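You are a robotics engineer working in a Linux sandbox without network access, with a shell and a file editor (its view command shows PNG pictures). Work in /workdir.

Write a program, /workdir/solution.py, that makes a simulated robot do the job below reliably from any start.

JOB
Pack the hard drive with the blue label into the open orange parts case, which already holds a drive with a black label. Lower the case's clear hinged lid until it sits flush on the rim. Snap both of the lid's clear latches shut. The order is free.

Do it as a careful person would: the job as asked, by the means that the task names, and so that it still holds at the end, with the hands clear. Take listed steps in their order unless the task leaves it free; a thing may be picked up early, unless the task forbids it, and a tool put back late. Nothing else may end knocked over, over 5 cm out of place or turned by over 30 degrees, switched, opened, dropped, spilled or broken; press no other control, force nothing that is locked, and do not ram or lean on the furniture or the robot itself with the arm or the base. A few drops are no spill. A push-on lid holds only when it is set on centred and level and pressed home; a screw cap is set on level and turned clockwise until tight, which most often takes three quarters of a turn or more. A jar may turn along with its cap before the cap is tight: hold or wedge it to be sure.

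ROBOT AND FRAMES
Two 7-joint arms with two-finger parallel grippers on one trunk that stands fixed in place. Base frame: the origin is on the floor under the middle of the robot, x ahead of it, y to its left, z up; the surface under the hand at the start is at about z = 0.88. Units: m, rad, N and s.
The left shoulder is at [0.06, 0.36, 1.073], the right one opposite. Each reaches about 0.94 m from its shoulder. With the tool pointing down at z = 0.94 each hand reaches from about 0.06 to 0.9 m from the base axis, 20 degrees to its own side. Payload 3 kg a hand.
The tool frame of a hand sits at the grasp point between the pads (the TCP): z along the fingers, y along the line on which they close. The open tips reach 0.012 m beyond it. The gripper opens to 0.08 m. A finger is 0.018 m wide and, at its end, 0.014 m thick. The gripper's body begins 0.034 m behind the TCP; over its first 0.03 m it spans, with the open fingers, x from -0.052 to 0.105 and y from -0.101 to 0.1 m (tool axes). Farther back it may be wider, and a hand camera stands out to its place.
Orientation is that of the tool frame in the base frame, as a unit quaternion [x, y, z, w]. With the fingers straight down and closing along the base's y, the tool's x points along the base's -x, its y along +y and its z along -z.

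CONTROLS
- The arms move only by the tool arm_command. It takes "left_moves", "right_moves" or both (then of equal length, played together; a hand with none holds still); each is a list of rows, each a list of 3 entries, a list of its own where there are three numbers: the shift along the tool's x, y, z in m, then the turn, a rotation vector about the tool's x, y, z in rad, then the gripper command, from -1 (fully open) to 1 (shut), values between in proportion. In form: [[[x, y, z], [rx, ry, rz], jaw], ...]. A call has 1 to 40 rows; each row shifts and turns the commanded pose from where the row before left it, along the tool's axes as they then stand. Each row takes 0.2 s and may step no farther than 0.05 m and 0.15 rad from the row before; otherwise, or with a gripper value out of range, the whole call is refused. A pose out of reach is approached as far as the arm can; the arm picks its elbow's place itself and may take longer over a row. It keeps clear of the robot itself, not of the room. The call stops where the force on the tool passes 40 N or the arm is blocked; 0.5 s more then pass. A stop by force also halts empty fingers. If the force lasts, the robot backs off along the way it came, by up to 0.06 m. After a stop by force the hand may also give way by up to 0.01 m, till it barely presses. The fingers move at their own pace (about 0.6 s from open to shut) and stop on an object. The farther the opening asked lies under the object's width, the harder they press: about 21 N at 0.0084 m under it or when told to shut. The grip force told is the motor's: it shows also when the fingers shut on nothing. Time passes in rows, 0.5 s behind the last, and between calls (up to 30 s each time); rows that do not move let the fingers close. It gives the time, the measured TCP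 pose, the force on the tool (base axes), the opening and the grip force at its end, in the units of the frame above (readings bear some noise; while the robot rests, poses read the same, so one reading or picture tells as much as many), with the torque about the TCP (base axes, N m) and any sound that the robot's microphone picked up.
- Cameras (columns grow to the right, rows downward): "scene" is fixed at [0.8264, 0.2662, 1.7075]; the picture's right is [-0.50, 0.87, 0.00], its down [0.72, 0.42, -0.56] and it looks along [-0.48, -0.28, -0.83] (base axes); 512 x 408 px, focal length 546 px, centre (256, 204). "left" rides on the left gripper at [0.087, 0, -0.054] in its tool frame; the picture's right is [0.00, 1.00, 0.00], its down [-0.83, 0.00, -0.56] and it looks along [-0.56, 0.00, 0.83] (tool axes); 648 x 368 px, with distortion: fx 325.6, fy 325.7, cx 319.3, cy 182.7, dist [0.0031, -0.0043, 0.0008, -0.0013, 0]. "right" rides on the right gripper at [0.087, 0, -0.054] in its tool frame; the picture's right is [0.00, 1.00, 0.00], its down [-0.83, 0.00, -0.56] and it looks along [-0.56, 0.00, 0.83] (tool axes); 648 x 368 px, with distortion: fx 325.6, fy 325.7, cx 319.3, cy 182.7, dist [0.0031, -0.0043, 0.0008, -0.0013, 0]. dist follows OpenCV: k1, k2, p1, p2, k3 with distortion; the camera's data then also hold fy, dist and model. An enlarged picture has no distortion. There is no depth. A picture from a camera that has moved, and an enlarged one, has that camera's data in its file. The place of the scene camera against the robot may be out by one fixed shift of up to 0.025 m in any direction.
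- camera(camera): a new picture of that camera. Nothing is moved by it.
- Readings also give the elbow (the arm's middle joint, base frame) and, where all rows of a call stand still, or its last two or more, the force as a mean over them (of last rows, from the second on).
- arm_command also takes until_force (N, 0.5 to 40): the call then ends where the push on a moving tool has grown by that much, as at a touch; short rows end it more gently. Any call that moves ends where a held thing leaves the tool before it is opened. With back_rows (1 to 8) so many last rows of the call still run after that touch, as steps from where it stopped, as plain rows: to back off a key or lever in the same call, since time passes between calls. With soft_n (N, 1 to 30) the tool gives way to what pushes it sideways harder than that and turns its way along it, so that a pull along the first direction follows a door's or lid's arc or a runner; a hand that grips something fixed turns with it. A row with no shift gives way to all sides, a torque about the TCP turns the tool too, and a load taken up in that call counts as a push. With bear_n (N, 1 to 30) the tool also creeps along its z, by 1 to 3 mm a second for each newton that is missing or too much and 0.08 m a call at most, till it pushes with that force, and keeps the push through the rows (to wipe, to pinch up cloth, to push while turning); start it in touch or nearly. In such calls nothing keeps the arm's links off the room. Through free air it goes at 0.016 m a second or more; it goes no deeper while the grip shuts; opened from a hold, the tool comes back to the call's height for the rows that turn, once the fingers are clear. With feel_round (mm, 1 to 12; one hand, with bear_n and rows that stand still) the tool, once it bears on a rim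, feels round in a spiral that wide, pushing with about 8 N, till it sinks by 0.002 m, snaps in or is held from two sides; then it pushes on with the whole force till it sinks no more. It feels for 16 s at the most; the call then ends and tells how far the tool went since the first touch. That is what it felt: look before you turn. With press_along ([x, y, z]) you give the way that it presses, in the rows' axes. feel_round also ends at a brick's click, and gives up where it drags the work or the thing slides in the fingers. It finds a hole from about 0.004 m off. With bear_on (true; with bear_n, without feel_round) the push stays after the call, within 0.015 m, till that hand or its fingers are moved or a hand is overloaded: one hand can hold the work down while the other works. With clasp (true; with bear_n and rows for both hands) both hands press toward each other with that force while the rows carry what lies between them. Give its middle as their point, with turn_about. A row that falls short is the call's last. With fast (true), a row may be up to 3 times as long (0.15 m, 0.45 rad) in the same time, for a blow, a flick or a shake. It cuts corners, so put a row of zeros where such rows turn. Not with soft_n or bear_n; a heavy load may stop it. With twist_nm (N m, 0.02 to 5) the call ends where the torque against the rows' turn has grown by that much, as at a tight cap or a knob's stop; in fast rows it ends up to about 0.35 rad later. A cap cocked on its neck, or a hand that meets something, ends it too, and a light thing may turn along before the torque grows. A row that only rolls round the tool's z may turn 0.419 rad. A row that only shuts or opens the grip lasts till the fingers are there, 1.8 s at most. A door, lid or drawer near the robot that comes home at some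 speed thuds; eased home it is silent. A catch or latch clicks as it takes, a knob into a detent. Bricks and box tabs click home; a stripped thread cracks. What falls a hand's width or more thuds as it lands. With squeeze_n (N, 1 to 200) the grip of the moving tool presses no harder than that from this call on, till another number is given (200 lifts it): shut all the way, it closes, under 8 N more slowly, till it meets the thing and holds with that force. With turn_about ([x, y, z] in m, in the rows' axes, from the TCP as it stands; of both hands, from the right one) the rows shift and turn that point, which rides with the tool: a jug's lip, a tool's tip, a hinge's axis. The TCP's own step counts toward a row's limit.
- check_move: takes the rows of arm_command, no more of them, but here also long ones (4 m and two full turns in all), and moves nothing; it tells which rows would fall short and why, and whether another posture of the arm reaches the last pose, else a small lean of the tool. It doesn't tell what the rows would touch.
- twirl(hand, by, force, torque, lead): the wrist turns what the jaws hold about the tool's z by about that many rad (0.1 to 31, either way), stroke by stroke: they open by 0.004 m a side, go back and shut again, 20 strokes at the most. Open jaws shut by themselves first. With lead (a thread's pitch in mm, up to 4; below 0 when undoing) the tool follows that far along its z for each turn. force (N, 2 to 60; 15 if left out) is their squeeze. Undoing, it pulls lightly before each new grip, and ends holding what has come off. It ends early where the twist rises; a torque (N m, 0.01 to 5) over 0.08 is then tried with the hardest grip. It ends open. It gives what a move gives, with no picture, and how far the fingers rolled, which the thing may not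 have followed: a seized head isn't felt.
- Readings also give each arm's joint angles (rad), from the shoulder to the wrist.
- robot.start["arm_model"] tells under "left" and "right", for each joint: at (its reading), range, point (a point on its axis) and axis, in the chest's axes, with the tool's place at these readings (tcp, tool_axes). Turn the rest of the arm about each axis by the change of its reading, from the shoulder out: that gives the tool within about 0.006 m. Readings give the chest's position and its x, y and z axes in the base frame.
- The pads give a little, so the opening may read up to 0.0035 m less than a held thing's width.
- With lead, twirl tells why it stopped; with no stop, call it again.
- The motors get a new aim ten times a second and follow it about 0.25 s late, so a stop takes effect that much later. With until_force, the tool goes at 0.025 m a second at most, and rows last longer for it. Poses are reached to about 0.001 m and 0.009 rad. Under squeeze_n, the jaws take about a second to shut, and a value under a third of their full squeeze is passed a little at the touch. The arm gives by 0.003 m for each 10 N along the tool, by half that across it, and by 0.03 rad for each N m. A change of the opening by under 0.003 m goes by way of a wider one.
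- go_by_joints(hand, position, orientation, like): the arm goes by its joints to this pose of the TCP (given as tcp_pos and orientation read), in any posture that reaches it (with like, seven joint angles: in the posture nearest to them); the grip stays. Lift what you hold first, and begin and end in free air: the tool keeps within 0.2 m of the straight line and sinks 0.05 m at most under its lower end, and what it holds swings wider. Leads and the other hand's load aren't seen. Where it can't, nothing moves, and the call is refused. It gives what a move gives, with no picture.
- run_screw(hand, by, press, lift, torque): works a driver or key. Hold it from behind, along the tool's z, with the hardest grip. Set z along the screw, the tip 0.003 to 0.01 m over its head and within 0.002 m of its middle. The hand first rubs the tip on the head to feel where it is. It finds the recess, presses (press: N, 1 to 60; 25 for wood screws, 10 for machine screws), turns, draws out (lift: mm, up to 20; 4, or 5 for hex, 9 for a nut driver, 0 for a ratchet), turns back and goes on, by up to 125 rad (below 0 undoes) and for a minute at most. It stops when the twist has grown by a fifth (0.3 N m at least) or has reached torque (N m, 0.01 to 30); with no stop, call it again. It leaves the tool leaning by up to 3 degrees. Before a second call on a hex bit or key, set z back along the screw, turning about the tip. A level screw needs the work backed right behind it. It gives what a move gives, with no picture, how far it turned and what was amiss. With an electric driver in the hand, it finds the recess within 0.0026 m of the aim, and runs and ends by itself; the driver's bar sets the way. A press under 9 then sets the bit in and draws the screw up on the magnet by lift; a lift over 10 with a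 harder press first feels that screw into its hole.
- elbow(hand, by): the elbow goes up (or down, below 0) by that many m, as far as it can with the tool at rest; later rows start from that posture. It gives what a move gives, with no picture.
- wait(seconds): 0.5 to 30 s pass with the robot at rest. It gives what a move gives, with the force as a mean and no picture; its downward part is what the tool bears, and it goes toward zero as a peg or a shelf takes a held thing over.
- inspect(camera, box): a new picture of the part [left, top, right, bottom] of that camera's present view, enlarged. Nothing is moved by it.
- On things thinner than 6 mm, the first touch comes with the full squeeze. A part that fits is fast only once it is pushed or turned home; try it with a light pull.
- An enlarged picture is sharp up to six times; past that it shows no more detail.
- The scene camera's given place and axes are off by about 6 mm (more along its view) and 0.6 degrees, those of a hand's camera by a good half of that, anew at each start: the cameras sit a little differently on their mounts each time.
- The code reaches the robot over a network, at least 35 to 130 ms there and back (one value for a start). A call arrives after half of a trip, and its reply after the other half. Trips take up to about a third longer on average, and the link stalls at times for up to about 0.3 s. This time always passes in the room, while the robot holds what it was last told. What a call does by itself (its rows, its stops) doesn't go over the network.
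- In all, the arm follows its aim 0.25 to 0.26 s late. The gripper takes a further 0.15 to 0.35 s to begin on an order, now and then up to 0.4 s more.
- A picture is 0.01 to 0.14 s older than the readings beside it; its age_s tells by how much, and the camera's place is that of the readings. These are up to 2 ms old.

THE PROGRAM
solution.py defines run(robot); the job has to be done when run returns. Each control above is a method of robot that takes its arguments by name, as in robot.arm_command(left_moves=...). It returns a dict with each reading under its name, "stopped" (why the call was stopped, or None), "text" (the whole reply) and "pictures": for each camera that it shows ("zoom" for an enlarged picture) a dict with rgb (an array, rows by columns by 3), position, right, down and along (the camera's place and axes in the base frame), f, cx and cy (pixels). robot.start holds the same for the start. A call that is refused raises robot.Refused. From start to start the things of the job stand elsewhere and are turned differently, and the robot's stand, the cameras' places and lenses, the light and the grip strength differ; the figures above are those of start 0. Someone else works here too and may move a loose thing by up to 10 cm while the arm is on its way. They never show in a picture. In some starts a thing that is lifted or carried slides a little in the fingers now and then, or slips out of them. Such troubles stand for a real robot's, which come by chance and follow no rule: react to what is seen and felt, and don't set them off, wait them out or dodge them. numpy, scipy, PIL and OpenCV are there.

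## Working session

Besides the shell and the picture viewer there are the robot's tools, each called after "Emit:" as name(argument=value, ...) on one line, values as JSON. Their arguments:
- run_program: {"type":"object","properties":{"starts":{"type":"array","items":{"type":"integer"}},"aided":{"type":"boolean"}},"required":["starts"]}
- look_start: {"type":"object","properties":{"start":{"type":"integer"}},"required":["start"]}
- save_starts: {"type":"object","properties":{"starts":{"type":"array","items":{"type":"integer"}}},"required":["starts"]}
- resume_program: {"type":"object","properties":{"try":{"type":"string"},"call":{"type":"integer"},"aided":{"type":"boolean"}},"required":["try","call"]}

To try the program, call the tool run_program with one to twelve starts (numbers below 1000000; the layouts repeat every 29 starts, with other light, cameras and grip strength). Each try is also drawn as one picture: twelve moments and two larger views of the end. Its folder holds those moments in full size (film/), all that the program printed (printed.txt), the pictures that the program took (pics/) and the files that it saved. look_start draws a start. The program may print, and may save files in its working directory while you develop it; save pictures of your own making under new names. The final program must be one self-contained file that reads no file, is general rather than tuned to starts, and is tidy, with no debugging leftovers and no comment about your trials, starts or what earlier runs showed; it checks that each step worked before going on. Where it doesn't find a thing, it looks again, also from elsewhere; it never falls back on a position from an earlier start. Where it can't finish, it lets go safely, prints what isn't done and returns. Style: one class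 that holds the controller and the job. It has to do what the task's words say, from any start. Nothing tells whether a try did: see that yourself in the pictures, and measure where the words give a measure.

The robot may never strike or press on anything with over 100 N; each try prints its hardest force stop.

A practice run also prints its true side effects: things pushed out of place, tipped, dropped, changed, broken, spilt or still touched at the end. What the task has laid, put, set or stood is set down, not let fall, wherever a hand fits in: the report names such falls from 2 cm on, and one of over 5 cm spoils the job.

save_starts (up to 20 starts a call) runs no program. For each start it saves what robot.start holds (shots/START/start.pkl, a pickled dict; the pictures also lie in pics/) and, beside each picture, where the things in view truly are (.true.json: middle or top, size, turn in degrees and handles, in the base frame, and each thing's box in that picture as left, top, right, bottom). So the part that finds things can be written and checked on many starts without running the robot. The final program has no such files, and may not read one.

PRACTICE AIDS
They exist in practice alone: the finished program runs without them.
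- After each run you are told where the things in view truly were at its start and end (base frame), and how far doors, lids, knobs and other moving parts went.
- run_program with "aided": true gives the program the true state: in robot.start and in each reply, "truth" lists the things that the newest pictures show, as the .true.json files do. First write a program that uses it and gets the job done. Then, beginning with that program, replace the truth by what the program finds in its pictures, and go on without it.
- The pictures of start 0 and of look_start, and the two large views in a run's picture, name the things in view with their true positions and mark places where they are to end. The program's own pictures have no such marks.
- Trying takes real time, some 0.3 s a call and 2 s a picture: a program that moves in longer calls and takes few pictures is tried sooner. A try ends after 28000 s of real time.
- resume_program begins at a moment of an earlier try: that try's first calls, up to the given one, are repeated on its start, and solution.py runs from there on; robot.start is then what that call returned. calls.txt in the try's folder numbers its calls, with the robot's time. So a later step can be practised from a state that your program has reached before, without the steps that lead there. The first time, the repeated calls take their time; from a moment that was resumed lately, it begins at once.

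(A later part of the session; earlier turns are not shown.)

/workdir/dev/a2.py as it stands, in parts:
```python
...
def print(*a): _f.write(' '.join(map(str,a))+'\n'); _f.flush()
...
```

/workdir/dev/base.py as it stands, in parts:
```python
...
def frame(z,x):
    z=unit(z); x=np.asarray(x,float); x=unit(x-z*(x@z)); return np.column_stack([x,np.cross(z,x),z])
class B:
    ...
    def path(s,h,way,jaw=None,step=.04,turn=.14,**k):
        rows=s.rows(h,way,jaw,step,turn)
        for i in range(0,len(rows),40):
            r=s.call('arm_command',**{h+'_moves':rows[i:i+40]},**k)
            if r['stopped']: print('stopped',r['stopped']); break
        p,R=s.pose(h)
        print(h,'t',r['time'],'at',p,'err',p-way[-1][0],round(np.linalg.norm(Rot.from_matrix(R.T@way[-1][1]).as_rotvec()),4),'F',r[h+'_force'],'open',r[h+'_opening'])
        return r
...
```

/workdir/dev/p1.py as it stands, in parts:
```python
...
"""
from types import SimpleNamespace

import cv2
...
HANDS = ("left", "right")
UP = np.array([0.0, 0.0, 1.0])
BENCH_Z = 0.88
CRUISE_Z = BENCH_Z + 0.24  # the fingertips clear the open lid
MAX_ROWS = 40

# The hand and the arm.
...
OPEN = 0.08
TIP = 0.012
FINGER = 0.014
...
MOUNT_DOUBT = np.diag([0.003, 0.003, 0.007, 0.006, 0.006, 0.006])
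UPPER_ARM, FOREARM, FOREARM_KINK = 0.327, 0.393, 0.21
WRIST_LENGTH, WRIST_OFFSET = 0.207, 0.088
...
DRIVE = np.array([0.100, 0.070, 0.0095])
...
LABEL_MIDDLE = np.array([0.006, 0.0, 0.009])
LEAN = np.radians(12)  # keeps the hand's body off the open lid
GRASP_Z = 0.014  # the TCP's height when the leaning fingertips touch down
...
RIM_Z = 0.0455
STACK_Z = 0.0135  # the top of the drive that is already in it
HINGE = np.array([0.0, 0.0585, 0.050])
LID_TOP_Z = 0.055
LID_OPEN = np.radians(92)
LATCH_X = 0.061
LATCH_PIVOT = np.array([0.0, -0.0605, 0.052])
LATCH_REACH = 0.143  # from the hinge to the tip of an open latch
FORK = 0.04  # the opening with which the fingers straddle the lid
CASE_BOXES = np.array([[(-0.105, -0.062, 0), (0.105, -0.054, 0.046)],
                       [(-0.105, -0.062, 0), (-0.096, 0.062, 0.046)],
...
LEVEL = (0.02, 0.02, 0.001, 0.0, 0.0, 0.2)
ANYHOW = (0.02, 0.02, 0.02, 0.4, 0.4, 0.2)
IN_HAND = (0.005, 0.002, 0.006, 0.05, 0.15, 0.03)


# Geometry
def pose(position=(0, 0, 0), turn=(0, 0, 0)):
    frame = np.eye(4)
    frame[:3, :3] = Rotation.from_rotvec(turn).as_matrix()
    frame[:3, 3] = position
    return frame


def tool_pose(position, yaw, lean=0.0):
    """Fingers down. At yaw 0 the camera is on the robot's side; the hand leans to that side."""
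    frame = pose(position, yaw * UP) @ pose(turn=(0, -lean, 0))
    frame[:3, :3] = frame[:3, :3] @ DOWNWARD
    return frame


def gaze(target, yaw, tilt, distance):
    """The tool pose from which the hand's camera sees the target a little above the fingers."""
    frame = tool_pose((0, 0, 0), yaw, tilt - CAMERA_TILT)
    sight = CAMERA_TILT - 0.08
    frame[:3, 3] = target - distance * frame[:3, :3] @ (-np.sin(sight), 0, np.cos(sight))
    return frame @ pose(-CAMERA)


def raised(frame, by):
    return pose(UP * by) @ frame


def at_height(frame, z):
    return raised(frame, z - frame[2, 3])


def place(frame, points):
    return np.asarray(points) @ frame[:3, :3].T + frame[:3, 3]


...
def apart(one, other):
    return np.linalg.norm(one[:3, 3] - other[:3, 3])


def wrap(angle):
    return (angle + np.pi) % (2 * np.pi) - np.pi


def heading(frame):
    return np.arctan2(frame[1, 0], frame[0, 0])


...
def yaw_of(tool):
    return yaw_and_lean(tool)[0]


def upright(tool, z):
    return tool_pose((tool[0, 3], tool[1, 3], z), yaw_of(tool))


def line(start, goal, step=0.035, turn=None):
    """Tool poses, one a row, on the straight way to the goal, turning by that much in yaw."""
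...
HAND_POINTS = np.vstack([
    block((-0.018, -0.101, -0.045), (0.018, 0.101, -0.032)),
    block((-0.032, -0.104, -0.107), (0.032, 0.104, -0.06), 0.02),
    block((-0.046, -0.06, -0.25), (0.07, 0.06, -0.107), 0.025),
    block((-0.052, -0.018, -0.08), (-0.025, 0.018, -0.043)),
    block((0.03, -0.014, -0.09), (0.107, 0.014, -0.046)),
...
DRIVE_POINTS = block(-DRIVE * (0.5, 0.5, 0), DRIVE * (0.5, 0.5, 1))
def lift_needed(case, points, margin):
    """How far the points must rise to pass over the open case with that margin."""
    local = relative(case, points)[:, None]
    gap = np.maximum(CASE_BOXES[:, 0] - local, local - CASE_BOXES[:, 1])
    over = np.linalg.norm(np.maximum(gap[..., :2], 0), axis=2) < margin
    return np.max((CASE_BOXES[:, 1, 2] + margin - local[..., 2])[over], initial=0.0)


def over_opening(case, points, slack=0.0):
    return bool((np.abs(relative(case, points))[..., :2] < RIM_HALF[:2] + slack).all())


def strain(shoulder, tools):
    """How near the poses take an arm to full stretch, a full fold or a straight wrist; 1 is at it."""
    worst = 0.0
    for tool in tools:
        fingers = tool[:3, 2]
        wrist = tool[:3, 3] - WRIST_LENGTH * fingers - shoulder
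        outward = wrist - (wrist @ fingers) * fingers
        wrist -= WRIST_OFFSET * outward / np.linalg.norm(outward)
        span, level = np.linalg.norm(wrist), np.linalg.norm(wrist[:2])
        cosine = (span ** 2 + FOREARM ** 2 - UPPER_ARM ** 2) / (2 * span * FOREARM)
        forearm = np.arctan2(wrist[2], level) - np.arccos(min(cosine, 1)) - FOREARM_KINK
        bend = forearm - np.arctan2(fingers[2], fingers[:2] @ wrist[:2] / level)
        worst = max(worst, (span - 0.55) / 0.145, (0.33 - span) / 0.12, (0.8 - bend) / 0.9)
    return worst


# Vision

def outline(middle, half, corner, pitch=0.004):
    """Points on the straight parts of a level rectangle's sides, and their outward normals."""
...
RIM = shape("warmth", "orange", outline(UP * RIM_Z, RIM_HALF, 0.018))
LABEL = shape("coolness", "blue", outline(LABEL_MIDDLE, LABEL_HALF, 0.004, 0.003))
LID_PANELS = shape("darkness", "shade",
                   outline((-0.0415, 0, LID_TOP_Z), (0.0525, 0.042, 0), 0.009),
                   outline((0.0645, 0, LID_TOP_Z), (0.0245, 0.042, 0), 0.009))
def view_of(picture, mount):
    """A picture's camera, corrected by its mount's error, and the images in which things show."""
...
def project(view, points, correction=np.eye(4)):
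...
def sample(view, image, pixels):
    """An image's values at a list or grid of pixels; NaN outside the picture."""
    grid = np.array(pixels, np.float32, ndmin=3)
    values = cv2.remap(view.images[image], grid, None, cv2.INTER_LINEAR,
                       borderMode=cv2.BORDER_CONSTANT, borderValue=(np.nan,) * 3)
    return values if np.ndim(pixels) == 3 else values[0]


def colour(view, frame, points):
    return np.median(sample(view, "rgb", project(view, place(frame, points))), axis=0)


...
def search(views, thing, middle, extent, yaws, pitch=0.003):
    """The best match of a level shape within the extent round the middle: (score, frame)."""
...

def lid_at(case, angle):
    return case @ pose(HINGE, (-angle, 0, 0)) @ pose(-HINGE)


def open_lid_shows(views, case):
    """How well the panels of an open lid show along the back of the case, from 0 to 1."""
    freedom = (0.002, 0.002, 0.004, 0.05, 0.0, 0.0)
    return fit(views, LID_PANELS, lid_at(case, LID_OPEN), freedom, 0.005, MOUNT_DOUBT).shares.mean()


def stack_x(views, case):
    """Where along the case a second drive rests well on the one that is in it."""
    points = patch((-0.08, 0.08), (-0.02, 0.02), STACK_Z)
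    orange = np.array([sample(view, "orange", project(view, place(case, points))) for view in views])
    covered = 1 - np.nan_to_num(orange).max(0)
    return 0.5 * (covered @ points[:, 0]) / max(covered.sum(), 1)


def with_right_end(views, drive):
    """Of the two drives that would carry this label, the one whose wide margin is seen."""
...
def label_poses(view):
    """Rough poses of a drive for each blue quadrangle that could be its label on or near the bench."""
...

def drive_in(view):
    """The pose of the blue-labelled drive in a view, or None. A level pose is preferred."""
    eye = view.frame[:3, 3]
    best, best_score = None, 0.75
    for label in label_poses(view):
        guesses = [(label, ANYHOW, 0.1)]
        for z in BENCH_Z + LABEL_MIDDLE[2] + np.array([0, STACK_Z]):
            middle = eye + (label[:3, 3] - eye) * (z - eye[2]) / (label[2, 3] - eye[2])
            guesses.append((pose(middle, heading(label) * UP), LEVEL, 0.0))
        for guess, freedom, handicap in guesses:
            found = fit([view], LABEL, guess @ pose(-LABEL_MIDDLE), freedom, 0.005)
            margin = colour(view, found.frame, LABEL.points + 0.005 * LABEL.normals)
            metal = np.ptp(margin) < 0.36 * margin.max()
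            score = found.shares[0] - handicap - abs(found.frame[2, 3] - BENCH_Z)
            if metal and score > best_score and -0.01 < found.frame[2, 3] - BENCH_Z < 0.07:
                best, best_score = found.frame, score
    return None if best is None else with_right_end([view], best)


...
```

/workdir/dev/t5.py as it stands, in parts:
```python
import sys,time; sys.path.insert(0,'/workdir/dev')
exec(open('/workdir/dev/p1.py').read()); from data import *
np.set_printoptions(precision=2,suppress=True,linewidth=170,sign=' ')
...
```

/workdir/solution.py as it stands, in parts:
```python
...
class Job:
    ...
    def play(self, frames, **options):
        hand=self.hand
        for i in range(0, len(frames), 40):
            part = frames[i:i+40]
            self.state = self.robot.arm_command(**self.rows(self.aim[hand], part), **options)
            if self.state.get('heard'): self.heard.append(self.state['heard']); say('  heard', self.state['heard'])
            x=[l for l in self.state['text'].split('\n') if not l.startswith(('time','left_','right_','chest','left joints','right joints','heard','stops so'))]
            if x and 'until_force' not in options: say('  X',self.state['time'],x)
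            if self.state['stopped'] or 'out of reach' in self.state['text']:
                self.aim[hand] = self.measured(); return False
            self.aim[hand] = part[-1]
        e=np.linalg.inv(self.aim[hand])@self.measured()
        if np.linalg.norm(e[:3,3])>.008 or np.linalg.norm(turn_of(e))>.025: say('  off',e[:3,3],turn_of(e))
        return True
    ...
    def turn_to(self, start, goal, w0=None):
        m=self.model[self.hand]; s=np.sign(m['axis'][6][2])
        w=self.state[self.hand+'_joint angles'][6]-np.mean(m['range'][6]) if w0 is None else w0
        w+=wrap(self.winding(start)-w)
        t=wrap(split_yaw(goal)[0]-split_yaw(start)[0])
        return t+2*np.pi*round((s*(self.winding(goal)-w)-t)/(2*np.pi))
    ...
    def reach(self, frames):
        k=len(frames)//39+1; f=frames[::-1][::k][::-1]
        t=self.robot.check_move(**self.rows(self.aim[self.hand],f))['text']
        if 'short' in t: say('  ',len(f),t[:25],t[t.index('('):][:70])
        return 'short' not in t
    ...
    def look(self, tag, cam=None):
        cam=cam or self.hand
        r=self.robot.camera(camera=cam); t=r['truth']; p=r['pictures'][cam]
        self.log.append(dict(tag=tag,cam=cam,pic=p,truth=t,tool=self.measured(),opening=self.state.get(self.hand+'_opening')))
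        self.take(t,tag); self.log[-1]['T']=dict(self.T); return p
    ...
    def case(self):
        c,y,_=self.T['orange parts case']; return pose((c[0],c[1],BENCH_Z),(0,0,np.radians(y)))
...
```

```bash
cd /workdir; python - <<'E'
s=open('dev/p1.py').read()

# constants
s=s.replace('''MAX_ROWS = 40
''','''PARK = np.array([0.24, 0.56, CRUISE_Z])  # the left hand's; the right one's is opposite
SURVEY = (("right", (0.52, -0.03)), ("right", (0.5, -0.3)), ("left", (0.5, 0.2)))
SURVEY_DISTANCE, VIEW_DISTANCE = 0.52, 0.33
MAX_ROWS = 40
''')
s=s.replace('''FORK = 0.04  # the opening with which the fingers straddle the lid
''','''LATCH_LEAN = np.radians(25)
FORK = 0.04  # the opening with which the fingers straddle the lid
''')
s=s.replace("LID_OPEN = np.radians(92)\n","LID_OPEN = 92  # degrees\n")
s=s.replace("    return case @ pose(HINGE, (-angle, 0, 0)) @ pose(-HINGE)","    return case @ pose(HINGE, (-np.radians(degrees), 0, 0)) @ pose(-HINGE)").replace("def lid_at(case, angle):","def lid_at(case, degrees):")
s=s.replace('''def open_lid_shows(views, case):
    """How well the panels of an open lid show along the back of the case, from 0 to 1."""
    freedom = (0.002, 0.002, 0.004, 0.05, 0.0, 0.0)
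    return fit(views, LID_PANELS, lid_at(case, LID_OPEN), freedom, 0.005, MOUNT_DOUBT).shares.mean()
''','''def lid_shows(views, case, degrees):
    """How well the lid's panels show where they would be with the lid that far open, from 0 to 1."""
    return fit(views, LID_PANELS, lid_at(case, degrees), AJAR, 0.005, MOUNT_DOUBT).shares.mean()
''')
s=s.replace('''IN_HAND = (0.005, 0.002, 0.006, 0.05, 0.15, 0.03)
''','''IN_HAND = (0.005, 0.002, 0.006, 0.05, 0.15, 0.03)
AJAR = (0.002, 0.002, 0.004, 0.05, 0.0, 0.0)
''')

# paths
a=s.index('def strain(')
b=s.index('# Vision')
s=s[:a]+'''def is_clear(case, tools):
    """Whether the open hand keeps off the case and the bench in all these poses."""
    points = np.vstack([place(tool, HAND_POINTS) for tool in tools])
    return lift_needed(case, points, 0.003) == 0 and points[:, 2].min() > BENCH_Z - 0.004


def is_packed(case, drive):
    points = place(drive, DRIVE_POINTS)
    return over_opening(case, points, 0.004) and points[:, 2].max() < BENCH_Z + RIM_Z - 0.003


# The arms' reach

def facing(arm, point):
    return np.arctan2(point[1] - arm.shoulder[1], point[0] - arm.shoulder[0])


def winding(arm, tool):
    """About how far from the middle of its range the wrist is rolled in this pose."""
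    wrist = tool[:3, 3] - WRIST_LENGTH * tool[:3, 2]
    return wrap(arm.sense * (yaw_of(tool) - facing(arm, wrist)) - arm.mid_roll)


def turn_between(arm, start, goal, wound):
    """The turn in yaw that keeps the wrist within its range, when it starts out wound so far."""
    wound += wrap(winding(arm, start) - wound)
    turn = wrap(yaw_of(goal) - yaw_of(start))
    whole_turns = round((arm.sense * (winding(arm, goal) - wound) - turn) / (2 * np.pi))
    return turn + 2 * np.pi * whole_turns


def strain(arm, tools):
    """How near the poses take the arm to one of its limits; 1 is about at it."""
    worst = 0.0
    for tool in tools:
        fingers = tool[:3, 2]
        wrist = tool[:3, 3] - WRIST_LENGTH * fingers - arm.shoulder
        outward = wrist - (wrist @ fingers) * fingers
        wrist -= WRIST_OFFSET * outward / np.linalg.norm(outward)
        span, level = np.linalg.norm(wrist), np.linalg.norm(wrist[:2])
        cosine = (span ** 2 + FOREARM ** 2 - UPPER_ARM ** 2) / (2 * span * FOREARM)
        forearm = np.arctan2(wrist[2], level) - np.arccos(min(cosine, 1)) - FOREARM_KINK
        bend = forearm - np.arctan2(fingers[2], fingers[:2] @ wrist[:2] / level)
        stretched, folded = (span - 0.55) / 0.145, (0.33 - span) / 0.12
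        straight_wrist, wound_up = (0.8 - bend) / 1.1, (abs(winding(arm, tool)) - 1.9) / 0.8
        worst = max(worst, stretched, folded, straight_wrist, wound_up)
    return worst


# The hand's ways

def approach(drive, yaw):
    """Stops on the way down to the drive, from which its label shows. The last is the grasp."""
    flip = np.pi * (np.cos(heading(drive) - yaw) < 0)
    stops = [drive @ tool_pose(UP * z, flip, LEAN) for z in (0.11, 0.045, GRASP_Z)]
    return [tool_pose((*drive[:2, 3], CRUISE_Z), yaw_of(stops[0]), -0.15)] + stops


def over_case(case, x, y, z):
    """The tool pose that holds the drive across the case, its underside's middle at this place."""
    return case @ tool_pose((x, y, z + GRASP_Z), np.pi / 2, LEAN)


def carry_way(case, grasp, held, goal, turn):
    """The lowest of several ways from the grasp to the goal, round or over the open lid."""
    points = np.vstack([HAND_POINTS, place(held, DRIVE_POINTS)])
    end = at_height(goal, grasp[2, 3])
    nearest, farthest = min(grasp[0, 3], goal[0, 3]) - 0.03, max(grasp[0, 3], goal[0, 3] + 0.08)
    vias = [place(case, (radius * np.cos(angle), radius * np.sin(angle), 0))
            for radius in (0.12, 0.22) for angle in np.arange(-6, 2) * np.pi / 5]
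    vias = [via for via in vias if nearest <= via[0] <= farthest] + [(grasp + end)[:3, 3] / 2]
    ways = []
    for via in vias:
        for share in (0.5, 1.0):
            middle = tool_pose((*via[:2], grasp[2, 3]), yaw_of(grasp) + share * turn, LEAN)
            flat = ([grasp] + line(grasp, middle, 0.025, share * turn)
                    + line(middle, end, 0.025, (1 - share) * turn))
            lifts = np.array([max(lift_needed(case, place(tool, points), 0.012), 0.03)
                              for tool in flat])
            rows = np.arange(len(flat))
            ramps = 0.025 * np.maximum(abs(rows[:, None] - rows) - 1, 0)
            ways.append([raised(tool, lift) for tool, lift in zip(flat, (lifts - ramps).max(1))])
    way = min(ways, key=effort)
    return line(grasp, way[0], 0.015) + way[1:] + line(way[-1], goal, 0.015)


def effort(way):
    return max(tool[2, 3] for tool in way) + 0.002 * len(way)


def drag_shift(case, drive, home):
    """A shift that takes a tilted drive downhill, and a level one away from the case, toward home."""
    downhill = drive[:3, 2] * (1, 1, 0)
    if np.linalg.norm(downhill) > 0.25:
        return 0.035 * downhill / np.linalg.norm(downhill)
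    xs = drive[0, 3], home[0, 3]
    shifts = [0.07 * np.array([np.cos(angle), np.sin(angle), 0]) for angle in np.arange(12) * np.pi / 6]
    shifts = [shift for shift in shifts if min(xs) - 0.001 < drive[0, 3] + shift[0] < max(xs) + 0.04]
    return min(shifts, key=lambda shift: apart(pose(shift) @ drive, home)
               - 3 * min(apart(pose(shift) @ drive, case), 0.25))


def leaning(case, point, side, lean, across=0.0, along=0.0):
    """The fingers close from front to back and lean in from the case's front; the spot on them
    that lies so far backward and so far along them from the TCP is at the point."""
    tilted = case @ pose(point, (lean, 0, 0)) @ pose((0, -across, along))
    return tilted @ tool_pose((0, 0, 0), side * np.pi)


def fork(case, degrees, x, side):
    """Parted fingers astride the lid: the back one pushes it until it tips, then the front one
    bears it by its latch."""
    lid = lid_at(np.eye(4), degrees)
    lean = np.radians(np.interp(degrees, (10, 30, 70, LID_OPEN), (35, 15, 15, 0)))
    push = leaning(case, place(lid, HINGE + (x, -0.107, 0.004)), side, lean, FORK / 2, TIP)
    bear = leaning(case, place(lid, HINGE + (x, -LATCH_REACH, -0.004)), side, lean, -FORK / 2)
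    share = np.interp(degrees, (22, 32), (1, 0))
    return share * bear + (1 - share) * push


def on_latch(case, x, side, inward, up):
    """Shut fingers whose back edge is so far in and up from the pivot of a latch."""
    return leaning(case, LATCH_PIVOT + (x, inward, up), side, LATCH_LEAN, FINGER, TIP)


'''+s[b:]

a=s.index('def drive_in(')
s=s[:a]+'''def drive_in(view, case):
    """The pose of the blue-labelled drive in a view, or None. A level pose is preferred."""
    eye = view.frame[:3, 3]
    best, best_score = None, 0.75
    for label in label_poses(view):
        sight = (label[:3, 3] - eye) / (label[2, 3] - eye[2])
        on_bench, on_stack = (eye + sight * (BENCH_Z + z + LABEL_MIDDLE[2] - eye[2])
                              for z in (0, STACK_Z))
        level = pose(on_stack if over_opening(case, on_stack) else on_bench, heading(label) * UP)
        for guess, freedom, handicap in ((level, LEVEL, 0.0), (label, ANYHOW, 0.1)):
            found = fit([view], LABEL, guess @ pose(-LABEL_MIDDLE), freedom, 0.005)
            margin = colour(view, found.frame, LABEL.points + 0.005 * LABEL.normals)
            metal = np.ptp(margin) < 0.36 * margin.max()
            score = found.shares[0] - handicap
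            if metal and score > best_score and -0.01 < found.frame[2, 3] - BENCH_Z < 0.07:
                best, best_score = found.frame, score
    return None if best is None else with_right_end([view], best)


def latch_sticks_out(view, case, x):
    """Whether the outline of an open latch shows in front of the shut lid."""
    points, normals = outline((x, -0.073, LATCH_PIVOT[2]), (0.0155, 0.0125, 0), 0.005, 0.001)
    free = normals[:, 1] < 0.5
    inner, outer = (sample(view, "rgb", project(view, place(case, (points + side * normals)[free])))
                    for side in (-0.003, 0.003))
    contrast = (inner - outer) / (np.maximum(inner, outer).max(1, keepdims=True) + 10)
    return np.linalg.norm(np.median(contrast, axis=0)) > 0.11


'''
open('dev/p1.py','w').write(s)
E
cat > dev/p2.py <<'E'
class Job:
    """Works with one arm at a time while the other is parked."""

    def __init__(self, robot):
        self.robot = robot
        self.state = robot.start
        self.arms = {hand: self.describe(hand) for hand in HANDS}
        self.arm = self.arms["left"]
        self.case = None
        self.stack_x = 0.0
        self.drive = None  # where the drive was last seen or let go
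        self.held = None  # the drive's pose in the tool's frame, while it is gripped

    def run(self):
        steps = [("pack the drive", self.pack_drive), ("lower the lid", self.close_lid),
                 ("snap the latches", self.snap_latches)]
        for index, (_, step) in enumerate(steps):
            try:
                step()
            except (RuntimeError, self.robot.Refused) as reason:
                print(f"Not done: {', '.join(name for name, _ in steps[index:])} ({reason}).")
                with suppress(RuntimeError, self.robot.Refused):
                    self.let_go()
                return
        print("The drive is packed, the lid is flush and both latches are shut.")

    # The controller

    def describe(self, hand):
        model = self.state["arm_model"][hand]
        return SimpleNamespace(
            name=hand, aim=self.measured(hand), jaw=-1.0, rest=model["at"],
            shoulder=np.add(self.state["chest position"], model["point"][0]),
            sense=np.sign(model["axis"][6][2]), mid_roll=np.mean(model["range"][6]),
            mount=np.eye(4), doubt=MOUNT_DOUBT, calibrated=False)

    def reading(self, name, hand=None):
        return self.state[f"{hand or self.arm.name}_{name}"]

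    def measured(self, hand=None):
        turn = Rotation.from_quat(self.reading("orientation", hand))
        return pose(self.reading("tcp_pos", hand), turn.as_rotvec())

    def rows(self, way):
        steps = [np.linalg.inv(last) @ tool for last, tool in zip([self.arm.aim] + way, way)]
        return {f"{self.arm.name}_moves": [
            [step[:3, 3].tolist(), Rotation.from_matrix(step[:3, :3]).as_rotvec().tolist(), self.arm.jaw]
            for step in steps]}

    def reachable(self, way):
        stride = len(way) // MAX_ROWS + 1
        return "short" not in self.robot.check_move(**self.rows(way[::-stride][::-1]))["text"]

    def play(self, way, **options):
        """Moves the tool through the poses; False if it was stopped or fell short."""
        for first in range(0, len(way), MAX_ROWS):
            part = way[first:first + MAX_ROWS]
            self.state = self.robot.arm_command(**self.rows(part), **options)
            if self.state["stopped"] or "out of reach" in self.state["text"]:
                self.arm.aim = self.measured()
                return False
            self.arm.aim = part[-1]
        return True

    def move(self, goal, step=0.035, **options):
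        return self.play(line(self.arm.aim, goal, step), **options)

    def settle(self):
        """Takes up what the arm rests short of its aim."""
        aim = self.arm.aim
        for _ in range(3):
            error = (self.measured() - aim)[:3, 3]
            if np.linalg.norm(error) < 0.001:
                return
            self.arm.aim = pose(0.6 * error) @ aim
            self.play([aim])

    def touch(self, goal, beyond):
        """Goes to the goal and that much lower, until it feels something. Gives its height over it."""
        near = raised(goal, 0.006)
        self.play(line(self.arm.aim, near) + line(near, raised(goal, -beyond), 0.002), until_force=4)
        return self.measured()[2, 3] - goal[2, 3]

    def grip(self, opening):
        self.arm.jaw = 1 - 2 * opening / OPEN
        self.play([self.arm.aim])

    def holds_drive(self):
        return self.held is not None and abs(self.reading("opening") - DRIVE[1]) < 0.006

    def route(self, goal):
        """The way to the goal over everything on the bench."""
        start = self.arm.aim
        z = max(CRUISE_Z, min(start[2, 3], goal[2, 3]))
        up, over = (upright(tool, z) if tool[2, 3] < z - 0.003 else at_height(tool, z)
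                    for tool in (start, goal))
        turn = turn_between(self.arm, up, over, self.reading("joint angles")[6] - self.arm.mid_roll)
        return line(start, up) + line(up, over, 0.045, turn) + line(over, goal)

    def fly(self, goal):
        way = self.route(goal)
        return self.reachable(way) and self.play(way)

    def rise(self):
        """Lifts the hand straight up and sets it upright, by the joints if the wrist has turned over."""
        goal = upright(self.arm.aim, max(self.arm.aim[2, 3], CRUISE_Z))
        self.move(at_height(self.arm.aim, goal[2, 3]))
        if self.reachable(line(self.arm.aim, goal)):
            self.move(goal)
            return
        with suppress(self.robot.Refused):
            self.state = self.robot.go_by_joints(
                hand=self.arm.name, position=goal[:3, 3].tolist(), like=self.arm.rest,
                orientation=Rotation.from_matrix(goal[:3, :3]).as_quat().tolist())
            self.arm.aim = self.measured()

    def use(self, arm):
        if arm is not self.arm:
            if not self.fly(tool_pose(PARK * (1, np.sign(self.arm.shoulder[1]), 1), 0)):
                raise RuntimeError(f"the {self.arm.name} arm can't be parked")
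            self.arm = arm

    def let_go(self):
        """Sets down what the hand holds, opens it and lifts it clear."""
        if self.holds_drive():
            self.touch(at_height(self.arm.aim, BENCH_Z + GRASP_Z), 0.005)
        if self.held is not None:
            self.drive, self.held = self.measured() @ self.held, None
            self.grip(DRIVE[1] + 0.008)
            self.move(raised(self.arm.aim, 0.05), 0.02)
        self.rise()
        self.grip(OPEN)

    # Looking

    def look(self):
        picture = self.robot.camera(camera=self.arm.name)["pictures"][self.arm.name]
        return view_of(picture, self.arm.mount)

    def views(self, spot, yaws=None, distance=VIEW_DISTANCE):
        """Looks at the spot from one side after another, as far as the arm gets there."""
        if yaws is None:
            yaws = facing(self.arm, spot) + self.arm.sense * np.array([0, 1.4, -1.4, -2.8])
        for yaw in yaws:
            if any(self.fly(gaze(spot, yaw, tilt, distance)) for tilt in (0.4, 0.25, 0.55, 0.1)):
                yield self.look()

    def survey(self):
        """Wide views of one part of the bench after another."""
        for hand, spot in SURVEY:
            self.use(self.arms[hand])
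            yield from self.views(np.array([*spot, BENCH_Z]), (0.0, 0.7, -0.7), SURVEY_DISTANCE)

    def find_case(self):
        for view in self.survey():
            score, rough = search([view], RIM, (0.52, 0), (0.35, 0.6), np.arange(0, np.pi, 0.06))
            if score < 0.25:
                continue
            self.drive = drive_in(view, rough) if self.drive is None else self.drive
            things = [thing for thing in (rough, self.drive) if thing is not None]
            self.use(min(self.arms.values(), key=lambda arm: max(
                apart(pose(arm.shoulder), thing) for thing in things)))
            if self.measure_case(rough):
                return
        raise RuntimeError("the case was not found")

    def measure_case(self, rough):
        """Measures the open case and the camera's mount together, from views all round the case."""
        views = list(self.views(place(rough, UP * RIM_Z)))
        if len(views) < 2:
            return False
        _, rough = search(views, RIM, rough[:2, 3], (0.15, 0.15), np.arange(0, np.pi, 0.06))
        rough = fit(views, RIM, rough, LEVEL, 0.01, self.arm.doubt).frame
        found = max((fit(views, RIM, rough @ pose(turn=turn * UP), LEVEL, 0.003, self.arm.doubt)
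                     for turn in (0, np.pi)),
                    key=lambda found: found.shares.mean() + lid_shows(views, found.frame, LID_OPEN))
        if found.shares.min() < 0.5:
            return False
        if self.case is None:
            self.stack_x = stack_x(views, found.frame)
        self.case = found.frame
        self.adjust_mount(found)
        self.arm.calibrated = True
        return True

    def adjust_mount(self, found):
        self.arm.mount, self.arm.doubt = self.arm.mount @ found.correction, found.doubt

    def follow_case(self):
        """Brings the open case's pose up to date."""
        if self.arm.calibrated:
            for view in self.views(place(self.case, UP * RIM_Z), [heading(self.case) + np.pi / 2]):
                found = fit([view], RIM, self.case, LEVEL, 0.008)
                if found.shares[0] > 0.7:
                    self.case = found.frame
                    return
        if not self.measure_case(self.case):
            self.find_case()

    def find_drive(self):
        """Looks for the drive where it last was, then all over the bench."""
        nearby = []
        if self.drive is not None:
            spot = at_height(self.drive, BENCH_Z + RIM_Z)[:3, 3]
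            sides = heading(self.case) + np.array([0.5, 0, 1]) * np.pi
            nearby = self.views(spot, sides if over_opening(self.case, spot, 0.03) else None)
        for view in chain(nearby, self.survey()):
            drive = drive_in(view, self.case)
            if drive is not None:
                self.drive = drive
                return
        raise RuntimeError("the drive with the blue label was not found")

    # The drive

    def pack_drive(self):
        self.find_case()
        if self.drive is None:
            self.find_drive()
        home = self.drive
        for _ in range(10):
            plan = self.choose_plan()
            if plan is None and is_packed(self.case, self.drive):
                return
            set_down = False
            if plan is None:
                self.drag(home)
            elif self.close_in(plan.yaw):
                if self.grasp(plan.yaw):
                    set_down = self.carry(plan.way)
                elif not over_opening(self.case, self.drive[:3, 3]):
                    self.drag(home)
            self.let_go()
            self.find_drive()
            if set_down and is_packed(self.case, self.drive):
                return
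        raise RuntimeError("the drive would not go into the case")

    def plans(self):
        """The clear ways of carrying the drive into the case, by either arm."""
        entry, hover = (over_case(self.case, self.stack_x, y, RIM_Z + 0.013) for y in (-0.012, -0.003))
        for yaw in heading(self.drive) + np.array([0, np.pi]):
            stops = approach(self.drive, yaw)
            descent = [tool for stop, after in zip(stops, stops[1:]) for tool in line(stop, after)]
            if not is_clear(self.case, descent):
                continue
            grasp = stops[-1]
            for arm in self.arms.values():
                turn = turn_between(arm, grasp, entry, winding(arm, grasp))
                way = carry_way(self.case, grasp, np.linalg.inv(grasp) @ self.drive, entry, turn)
                way += line(entry, hover)
                cost = effort(way) + 0.4 * strain(arm, descent + way) ** 4 + 0.05 * (arm is not self.arm)
                yield SimpleNamespace(arm=arm, yaw=yaw, stops=stops, way=way, cost=cost)

    def choose_plan(self):
        """The best plan that its arm can follow, with that arm in use; None if there is none."""
        for plan in sorted(self.plans(), key=lambda plan: plan.cost):
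            self.use(plan.arm)
            if not self.arm.calibrated:
                self.follow_case()
                return self.choose_plan()
            if self.reachable(self.route(plan.stops[0]) + line(plan.stops[0], plan.stops[-1]) + plan.way):
                return plan
        return None

    def close_in(self, yaw):
        """Brings the open fingers down round the drive, measuring it anew at each stop.

        False as soon as the views disagree, as they do when the drive is moved.
        """
        planned = self.drive
        if not self.fly(approach(planned, yaw)[0]):
            return False
        views = [self.look()]
        seen = drive_in(views[0], self.case)
        if seen is None or apart(seen, planned) > 0.02:
            return False
        self.drive = seen
        for stop in (1, 2, 3):
            goal = approach(self.drive, yaw)[stop]
            if stop == 3:
                self.move(approach(self.drive, yaw)[2])
                self.settle()
                self.touch(goal, 0.002)
            elif not self.move(goal):
                return False
            views.append(self.look())
            fits = (fit(views, LABEL, self.drive, freedom, 0.008, self.arm.doubt)
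                    for freedom in (LEVEL, ANYHOW))
            found = next((found for found in fits if found.shares.min() > 0.65), None)
            if found is None:
                return False
            self.drive = with_right_end(views, found.frame)
        self.adjust_mount(found)
        return True

    def grasp(self, yaw):
        if self.measured()[2, 3] > approach(self.drive, yaw)[-1][2, 3] + 0.005:
            return False
        self.held = np.linalg.inv(self.measured()) @ self.drive
        self.grip(0)
        return self.holds_drive()

    def carry(self, way):
        """Carries the drive over and lowers it in. Where that fails, takes it back the same way."""
        if self.move(way[0]) and self.play(way[1:]):
            for _ in range(2):
                if self.holds_drive() and self.lower_drive():
                    return True
                self.move(way[-1])
        if self.holds_drive():
            reached = np.argmin([apart(tool, self.arm.aim) for tool in way])
            if self.move(way[reached]):
                self.play(way[:reached][::-1])
            self.let_go()
            self.follow_case()
        return False

    def lower_drive(self):
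        """Centres the drive over the case, as it now sits in the fingers, and lowers it till it rests."""
        view = self.look()
        drive = fit([view], LABEL, self.measured() @ self.held, IN_HAND, 0.008)
        rim = fit([view], RIM, self.case, LEVEL, 0.004)
        if drive.shares[0] < 0.6 or rim.shares[0] < 0.2 or apart(rim.frame, self.case) > 0.006:
            return False
        self.held = np.linalg.inv(self.measured()) @ drive.frame
        goal = over_case(self.case, self.stack_x, 0, STACK_Z)
        goal[:3, 3] += place(self.case, (self.stack_x, 0, STACK_Z)) - (goal @ self.held)[:3, 3]
        self.move(at_height(goal, self.arm.aim[2, 3]))
        self.settle()
        return self.touch(goal, STACK_Z) < 0.012 and self.holds_drive()

    def drag(self, home):
        """Slides a drive that can't be gripped where it lies, with shut fingers on its top."""
        self.let_go()
        shift = pose(drag_shift(self.case, self.drive, home))
        top = place(self.drive, UP * DRIVE[2]) + UP * TIP
        presses = [(arm, tool_pose(top, yaw)) for arm in self.arms.values()
                   for yaw in heading(self.case) + np.arange(4) * np.pi / 2]
        for arm, press in sorted(presses, key=lambda item: strain(item[0], [item[1], shift @ item[1]])):
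            way = line(press, shift @ press, 0.008)
            body = HAND_POINTS[HAND_POINTS[:, 2] < -0.03]
            if any(lift_needed(self.case, place(tool, body), 0.003) for tool in [press] + way):
                continue
            self.use(arm)
            if self.fly(raised(press, 0.03)):
                self.grip(0)
                self.touch(press, 0.015)
                self.move(shift @ self.arm.aim, 0.008, bear_n=5)
                self.drive = shift @ self.drive
                return
        raise RuntimeError("the drive lies where it can't be gripped")

    # The lid and its latches

    def close_lid(self):
        degrees = LID_OPEN
        x, side = self.choose_fork()
        for _ in range(3):
            if degrees > 25:
                self.lower_lid(degrees, x, side)
            if self.see_shut_lid() is not None and self.press_lid():
                return
            views = list(self.views(place(self.case, UP * RIM_Z)))
            degrees = max(range(0, LID_OPEN + 1, 4), key=lambda angle: lid_shows(views, self.case, angle))
        raise RuntimeError("the lid does not sit flush")

    def choose_fork(self):
        """Takes the arm that suits the lid best. Gives the latch and the hand's side to lower it by."""
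        def sweep(x, side):
            arc = [fork(self.case, degrees, x, side) for degrees in range(LID_OPEN, -1, -4)]
            return arc + line(arc[-1], on_latch(self.case, -x, side, 0, 0))

        choices = product(self.arms.values(), (-LATCH_X, LATCH_X), (0, 1))
        for arm, x, side in sorted(choices, key=lambda choice: strain(choice[0], sweep(*choice[1:])) ** 4
                                   + 0.2 * (choice[0] is not self.arm)):
            self.use(arm)
            way = sweep(x, side)
            if self.reachable(self.route(way[0]) + way):
                self.follow_case()
                return x, side
        raise RuntimeError("the lid is out of reach")

    def lower_lid(self, degrees, x, side):
        """Guides the lid down between parted fingers, so that it never falls."""
        def arc(first, last, pitch):
            angles = np.arange(min(first, degrees), last - 0.1, -pitch)
            return [fork(self.case, angle, x, side) for angle in angles]

        entry = fork(self.case, degrees + 4, x, side)
        self.grip(FORK)
        if self.fly(entry @ pose(-0.05 * UP)):
            self.settle()
            going = self.move(entry, 0.01, until_force=8)
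            for leg in (arc(LID_OPEN, 44, 3), arc(42, 10, 2), arc(9, 3, 1)):
                if going:
                    self.settle()
                    going = self.play(leg)
            if going:
                self.play(arc(2.75, -3, 0.25), until_force=4)
            self.move(pose(self.case[:3, :3] @ (0, -0.025, 0.012)) @ self.arm.aim if going
                      else self.arm.aim @ pose(-0.05 * UP), 0.004)
        self.let_go()

    def see_shut_lid(self):
        """A view of the lid lying on the case, with the case's pose taken from it; else None."""
        yaws = sorted(heading(self.case) + np.array([0, np.pi]),
                      key=lambda yaw: abs(winding(self.arm, tool_pose(self.case[:3, 3], yaw))))
        for view in self.views(place(self.case, UP * LID_TOP_Z), yaws, 0.3):
            headings = heading(self.case) + np.arange(-0.6, 0.6, 0.04)
            _, rough = search([view], LID_PANELS, self.case[:2, 3], (0.12, 0.12), headings)
            found = fit([view], LID_PANELS, rough, LEVEL, 0.006)
            if found.shares[0] > 0.75:
                self.case = found.frame
                return view
        return None

    def easier_side(self):
        return min((0, 1), key=lambda side: abs(winding(self.arm, on_latch(self.case, 0, side, 0, 0))))

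    def press_lid(self):
        """Presses lightly on the lid's front edge; True if that lies down on the rim."""
        on_edge = leaning(self.case, (0, -0.048, LID_TOP_Z), self.easier_side(), 0, 0, TIP)
        self.grip(0)
        if not self.fly(raised(on_edge, 0.025)):
            return False
        height = self.touch(on_edge, 0.004)
        self.move(raised(on_edge, 0.025))
        return abs(height) < 0.003

    def snap_latches(self):
        waiting = [-LATCH_X, LATCH_X]
        clicked = set()
        for _ in range(3):
            self.grip(0)
            clicked |= {x for x in waiting if self.snap(x)}
            self.let_go()
            view = self.see_shut_lid()
            if view is None:
                raise RuntimeError("the shut lid is not in view")
            waiting = [x for x in (-LATCH_X, LATCH_X)
                       if x not in clicked or latch_sticks_out(view, self.case, x)]
            if not waiting:
                return
        raise RuntimeError("a latch does not click or still sticks out")

    def snap(self, x):
        """Folds a latch down with the fingers' edge and pushes it in; True if it clicks."""
        side = self.easier_side()

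        def at(inward, up):
            return on_latch(self.case, x, side, inward, up)

        low = self.arm.aim[2, 3] < CRUISE_Z - 0.05
        if not (self.move(at(-0.012, 0.03)) if low else self.fly(at(-0.012, 0.03))):
            return False
        self.move(at(-0.012, 0.012))
        self.settle()
        fold = line(self.arm.aim, at(-0.012, -0.017), 0.004) + line(at(-0.012, -0.019), at(-0.002, -0.019), 0.002)
        clicked = False
        for way in [fold] + [[at(inward, -0.019)] for inward in (0.0, 0.002, 0.004, 0.006)]:
            going = self.play(way)
            clicked = "click" in (self.state.get("heard") or "")
            if clicked or not going:
                break
        self.play(line(self.arm.aim, at(-0.012, -0.019)) + line(at(-0.012, -0.019), at(-0.02, 0.03)))
        return clicked


def run(robot):
    Job(robot).run()
E
python - <<'E'
s=open('/workdir/dev/p1.py').read()
s=s.replace("from types import SimpleNamespace\n","from contextlib import suppress\nfrom itertools import chain, product\nfrom types import SimpleNamespace\n")
open('/workdir/dev/p1.py','w').write(s)
E
cat > dev/dbg.py <<'E'


# ---- development only
import pickle, time as _time, traceback
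np.set_printoptions(precision=3, suppress=True, linewidth=170)
_f = open('log.txt', 'w'); _log = []; _T = {}; _stack = []
def say(*a): _f.write('  ' * len(_stack) + ' '.join(map(str, a)) + '\n'); _f.flush()
def _short(r):
    if isinstance(r, np.ndarray) and r.shape == (4, 4): return '[%.3f %.3f %.4f %.0f t%.0f]' % (*r[:2, 3], r[2, 3] - BENCH_Z, np.degrees(heading(r)), np.degrees(np.arccos(min(1, abs(r[2, 2])))))
    if isinstance(r, SimpleNamespace):
        if hasattr(r, 'way'): return 'plan %s yaw %.2f cost %.2f strain %.2f top %.3f n %d' % (r.arm.name, r.yaw, r.cost, strain(r.arm, r.way), max(t[2, 3] for t in r.way) - BENCH_Z, len(r.way))
        return getattr(r, 'name', 'view')
    if isinstance(r, list): return 'list%d' % len(r)
    if isinstance(r, (float, np.floating)): return '%.4f' % r
    return str(r)
def _wrap(name):
    f = getattr(Job, name)
    def g(self, *a, **k):
        say('>', name, *map(_short, a), 't=%.1f' % self.state['time'], self.arm.name[0]); _stack.append(name)
        try: r = f(self, *a, **k)
        finally: _stack.pop()
        say('<', name, _short(r), 'q', np.round(self.reading('joint angles'), 1), *(['case', _short(self.case)] if 'case' in name or 'see' in name else ['drive', _short(self.drive)] if 'drive' in name or name == 'close_in' else [])); return r
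    setattr(Job, name, g)
for _n in 'find_case measure_case follow_case find_drive choose_plan close_in grasp carry lower_drive drag choose_fork lower_lid see_shut_lid press_lid snap touch'.split(): _wrap(_n)
_fit = fit
def fit(views, thing, *a, **k):
    r = _fit(views, thing, *a, **k)
    import sys
    if sys._getframe(1).f_code.co_name not in ('drive_in',) and not (thing is LID_PANELS and 'see_shut_lid' not in _stack and 'measure_case' not in _stack): say('fit', thing.fill, np.round(r.shares, 2), _short(r.frame))
    return r
_lso = latch_sticks_out
def latch_sticks_out(*a):
    r = _lso(*a); say('sticks', r); return r
class _Robot:
    def __init__(s, r): s.r = r; s.start = r.start; s.Refused = r.Refused
    def __getattr__(s, n):
        def call(**k):
            r = getattr(s.r, n)(**k)
            if n == 'camera':
                _log.append(dict(tag='/'.join(_stack), cam=k['camera'], pic=r['pictures'][k['camera']], truth=r.get('truth'), tool=s.job.measured()))
            elif n == 'check_move':
                t = r['text']
                if 'short' in t: say('no:', t[t.index('('):][:90])
            else:
                x = [l[:170] for l in r['text'].split('\n') if not l.startswith(('time', 'left_', 'right_', 'chest', 'left joints', 'right joints', 'heard', 'stops so'))]
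                if n != 'arm_command' or (x and 'until_force' not in k) or r.get('heard') or (r['stopped'] and 'touch' not in _stack): say('X', n, r['time'], r['stopped'], x, r.get('heard') or '')
            return r
        return call
def _hook(job): pass
def run(robot):
    r = _Robot(robot); job = r.job = Job(r); t = _time.process_time(); _hook(job)
    try: job.run()
    except Exception: say(traceback.format_exc()); raise
    finally: say('END', job.state['time'], 'cpu %.1f' % (_time.process_time() - t), 'pics', len(_log)); pickle.dump(_log, open('log.pkl', 'wb'))
E
cat dev/p1.py dev/p2.py dev/dbg.py > solution.py; python -m pyflakes solution.py 2>&1 | head; python -c "import solution"; rm -f log.txt
python - <<'E'
import sys; sys.path.insert(0,'/workdir/dev')
exec(open('/workdir/dev/p1.py').read())
def fork0(case,t,lx,side,w=.04):
    th=np.radians(t); a=np.radians(np.interp(t,[10,30,70,92],[35,15,15,0]))
    e=np.array([0,-np.cos(th),np.sin(th)]); n=np.array([0,np.sin(th),np.cos(th)])
    Y=np.array([0,np.cos(a),np.sin(a)]); Z=np.array([0,np.sin(a),-np.cos(a)])
    push=HINGE+[lx,0,0]+.107*e+.004*n-Y*w/2-Z*TIP
    bear=HINGE+[lx,0,0]+.143*e-.004*n+Y*w/2-Z*(TIP-.012)
    k=np.interp(t,[22,32],[1,0])
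    return case@pose(push*(1-k)+bear*k,(a,0,0))@tool_pose((0,0,0),side*np.pi)
C=pose((.5,.1,.88),UP)
print([abs(fork0(C,t,.06,s)-fork(C,t,.06,s)).max() for t in(92,50,27,5) for s in(0,1)])
al=np.radians(25); Y=np.array([0,np.cos(al),np.sin(al)]); Z=np.array([0,np.sin(al),-np.cos(al)])
print(abs(C@pose(LATCH_PIVOT+[.06,-.01,.02]-Y*.014-Z*TIP,(al,0,0))@tool_pose((0,0,0),np.pi)-on_latch(C,.06,1,-.01,.02)).max())
E
```

```text
python3.13: No module named pyflakes
[np.float64(5.551115123125783e-17), np.float64(5.551115123125783e-17), np.float64(0.0), np.float64(0.0), np.float64(0.0), np.float64(0.0), np.float64(1.3877787807814457e-17), np.float64(1.3877787807814457e-17)]
1.1102230246251565e-16
```

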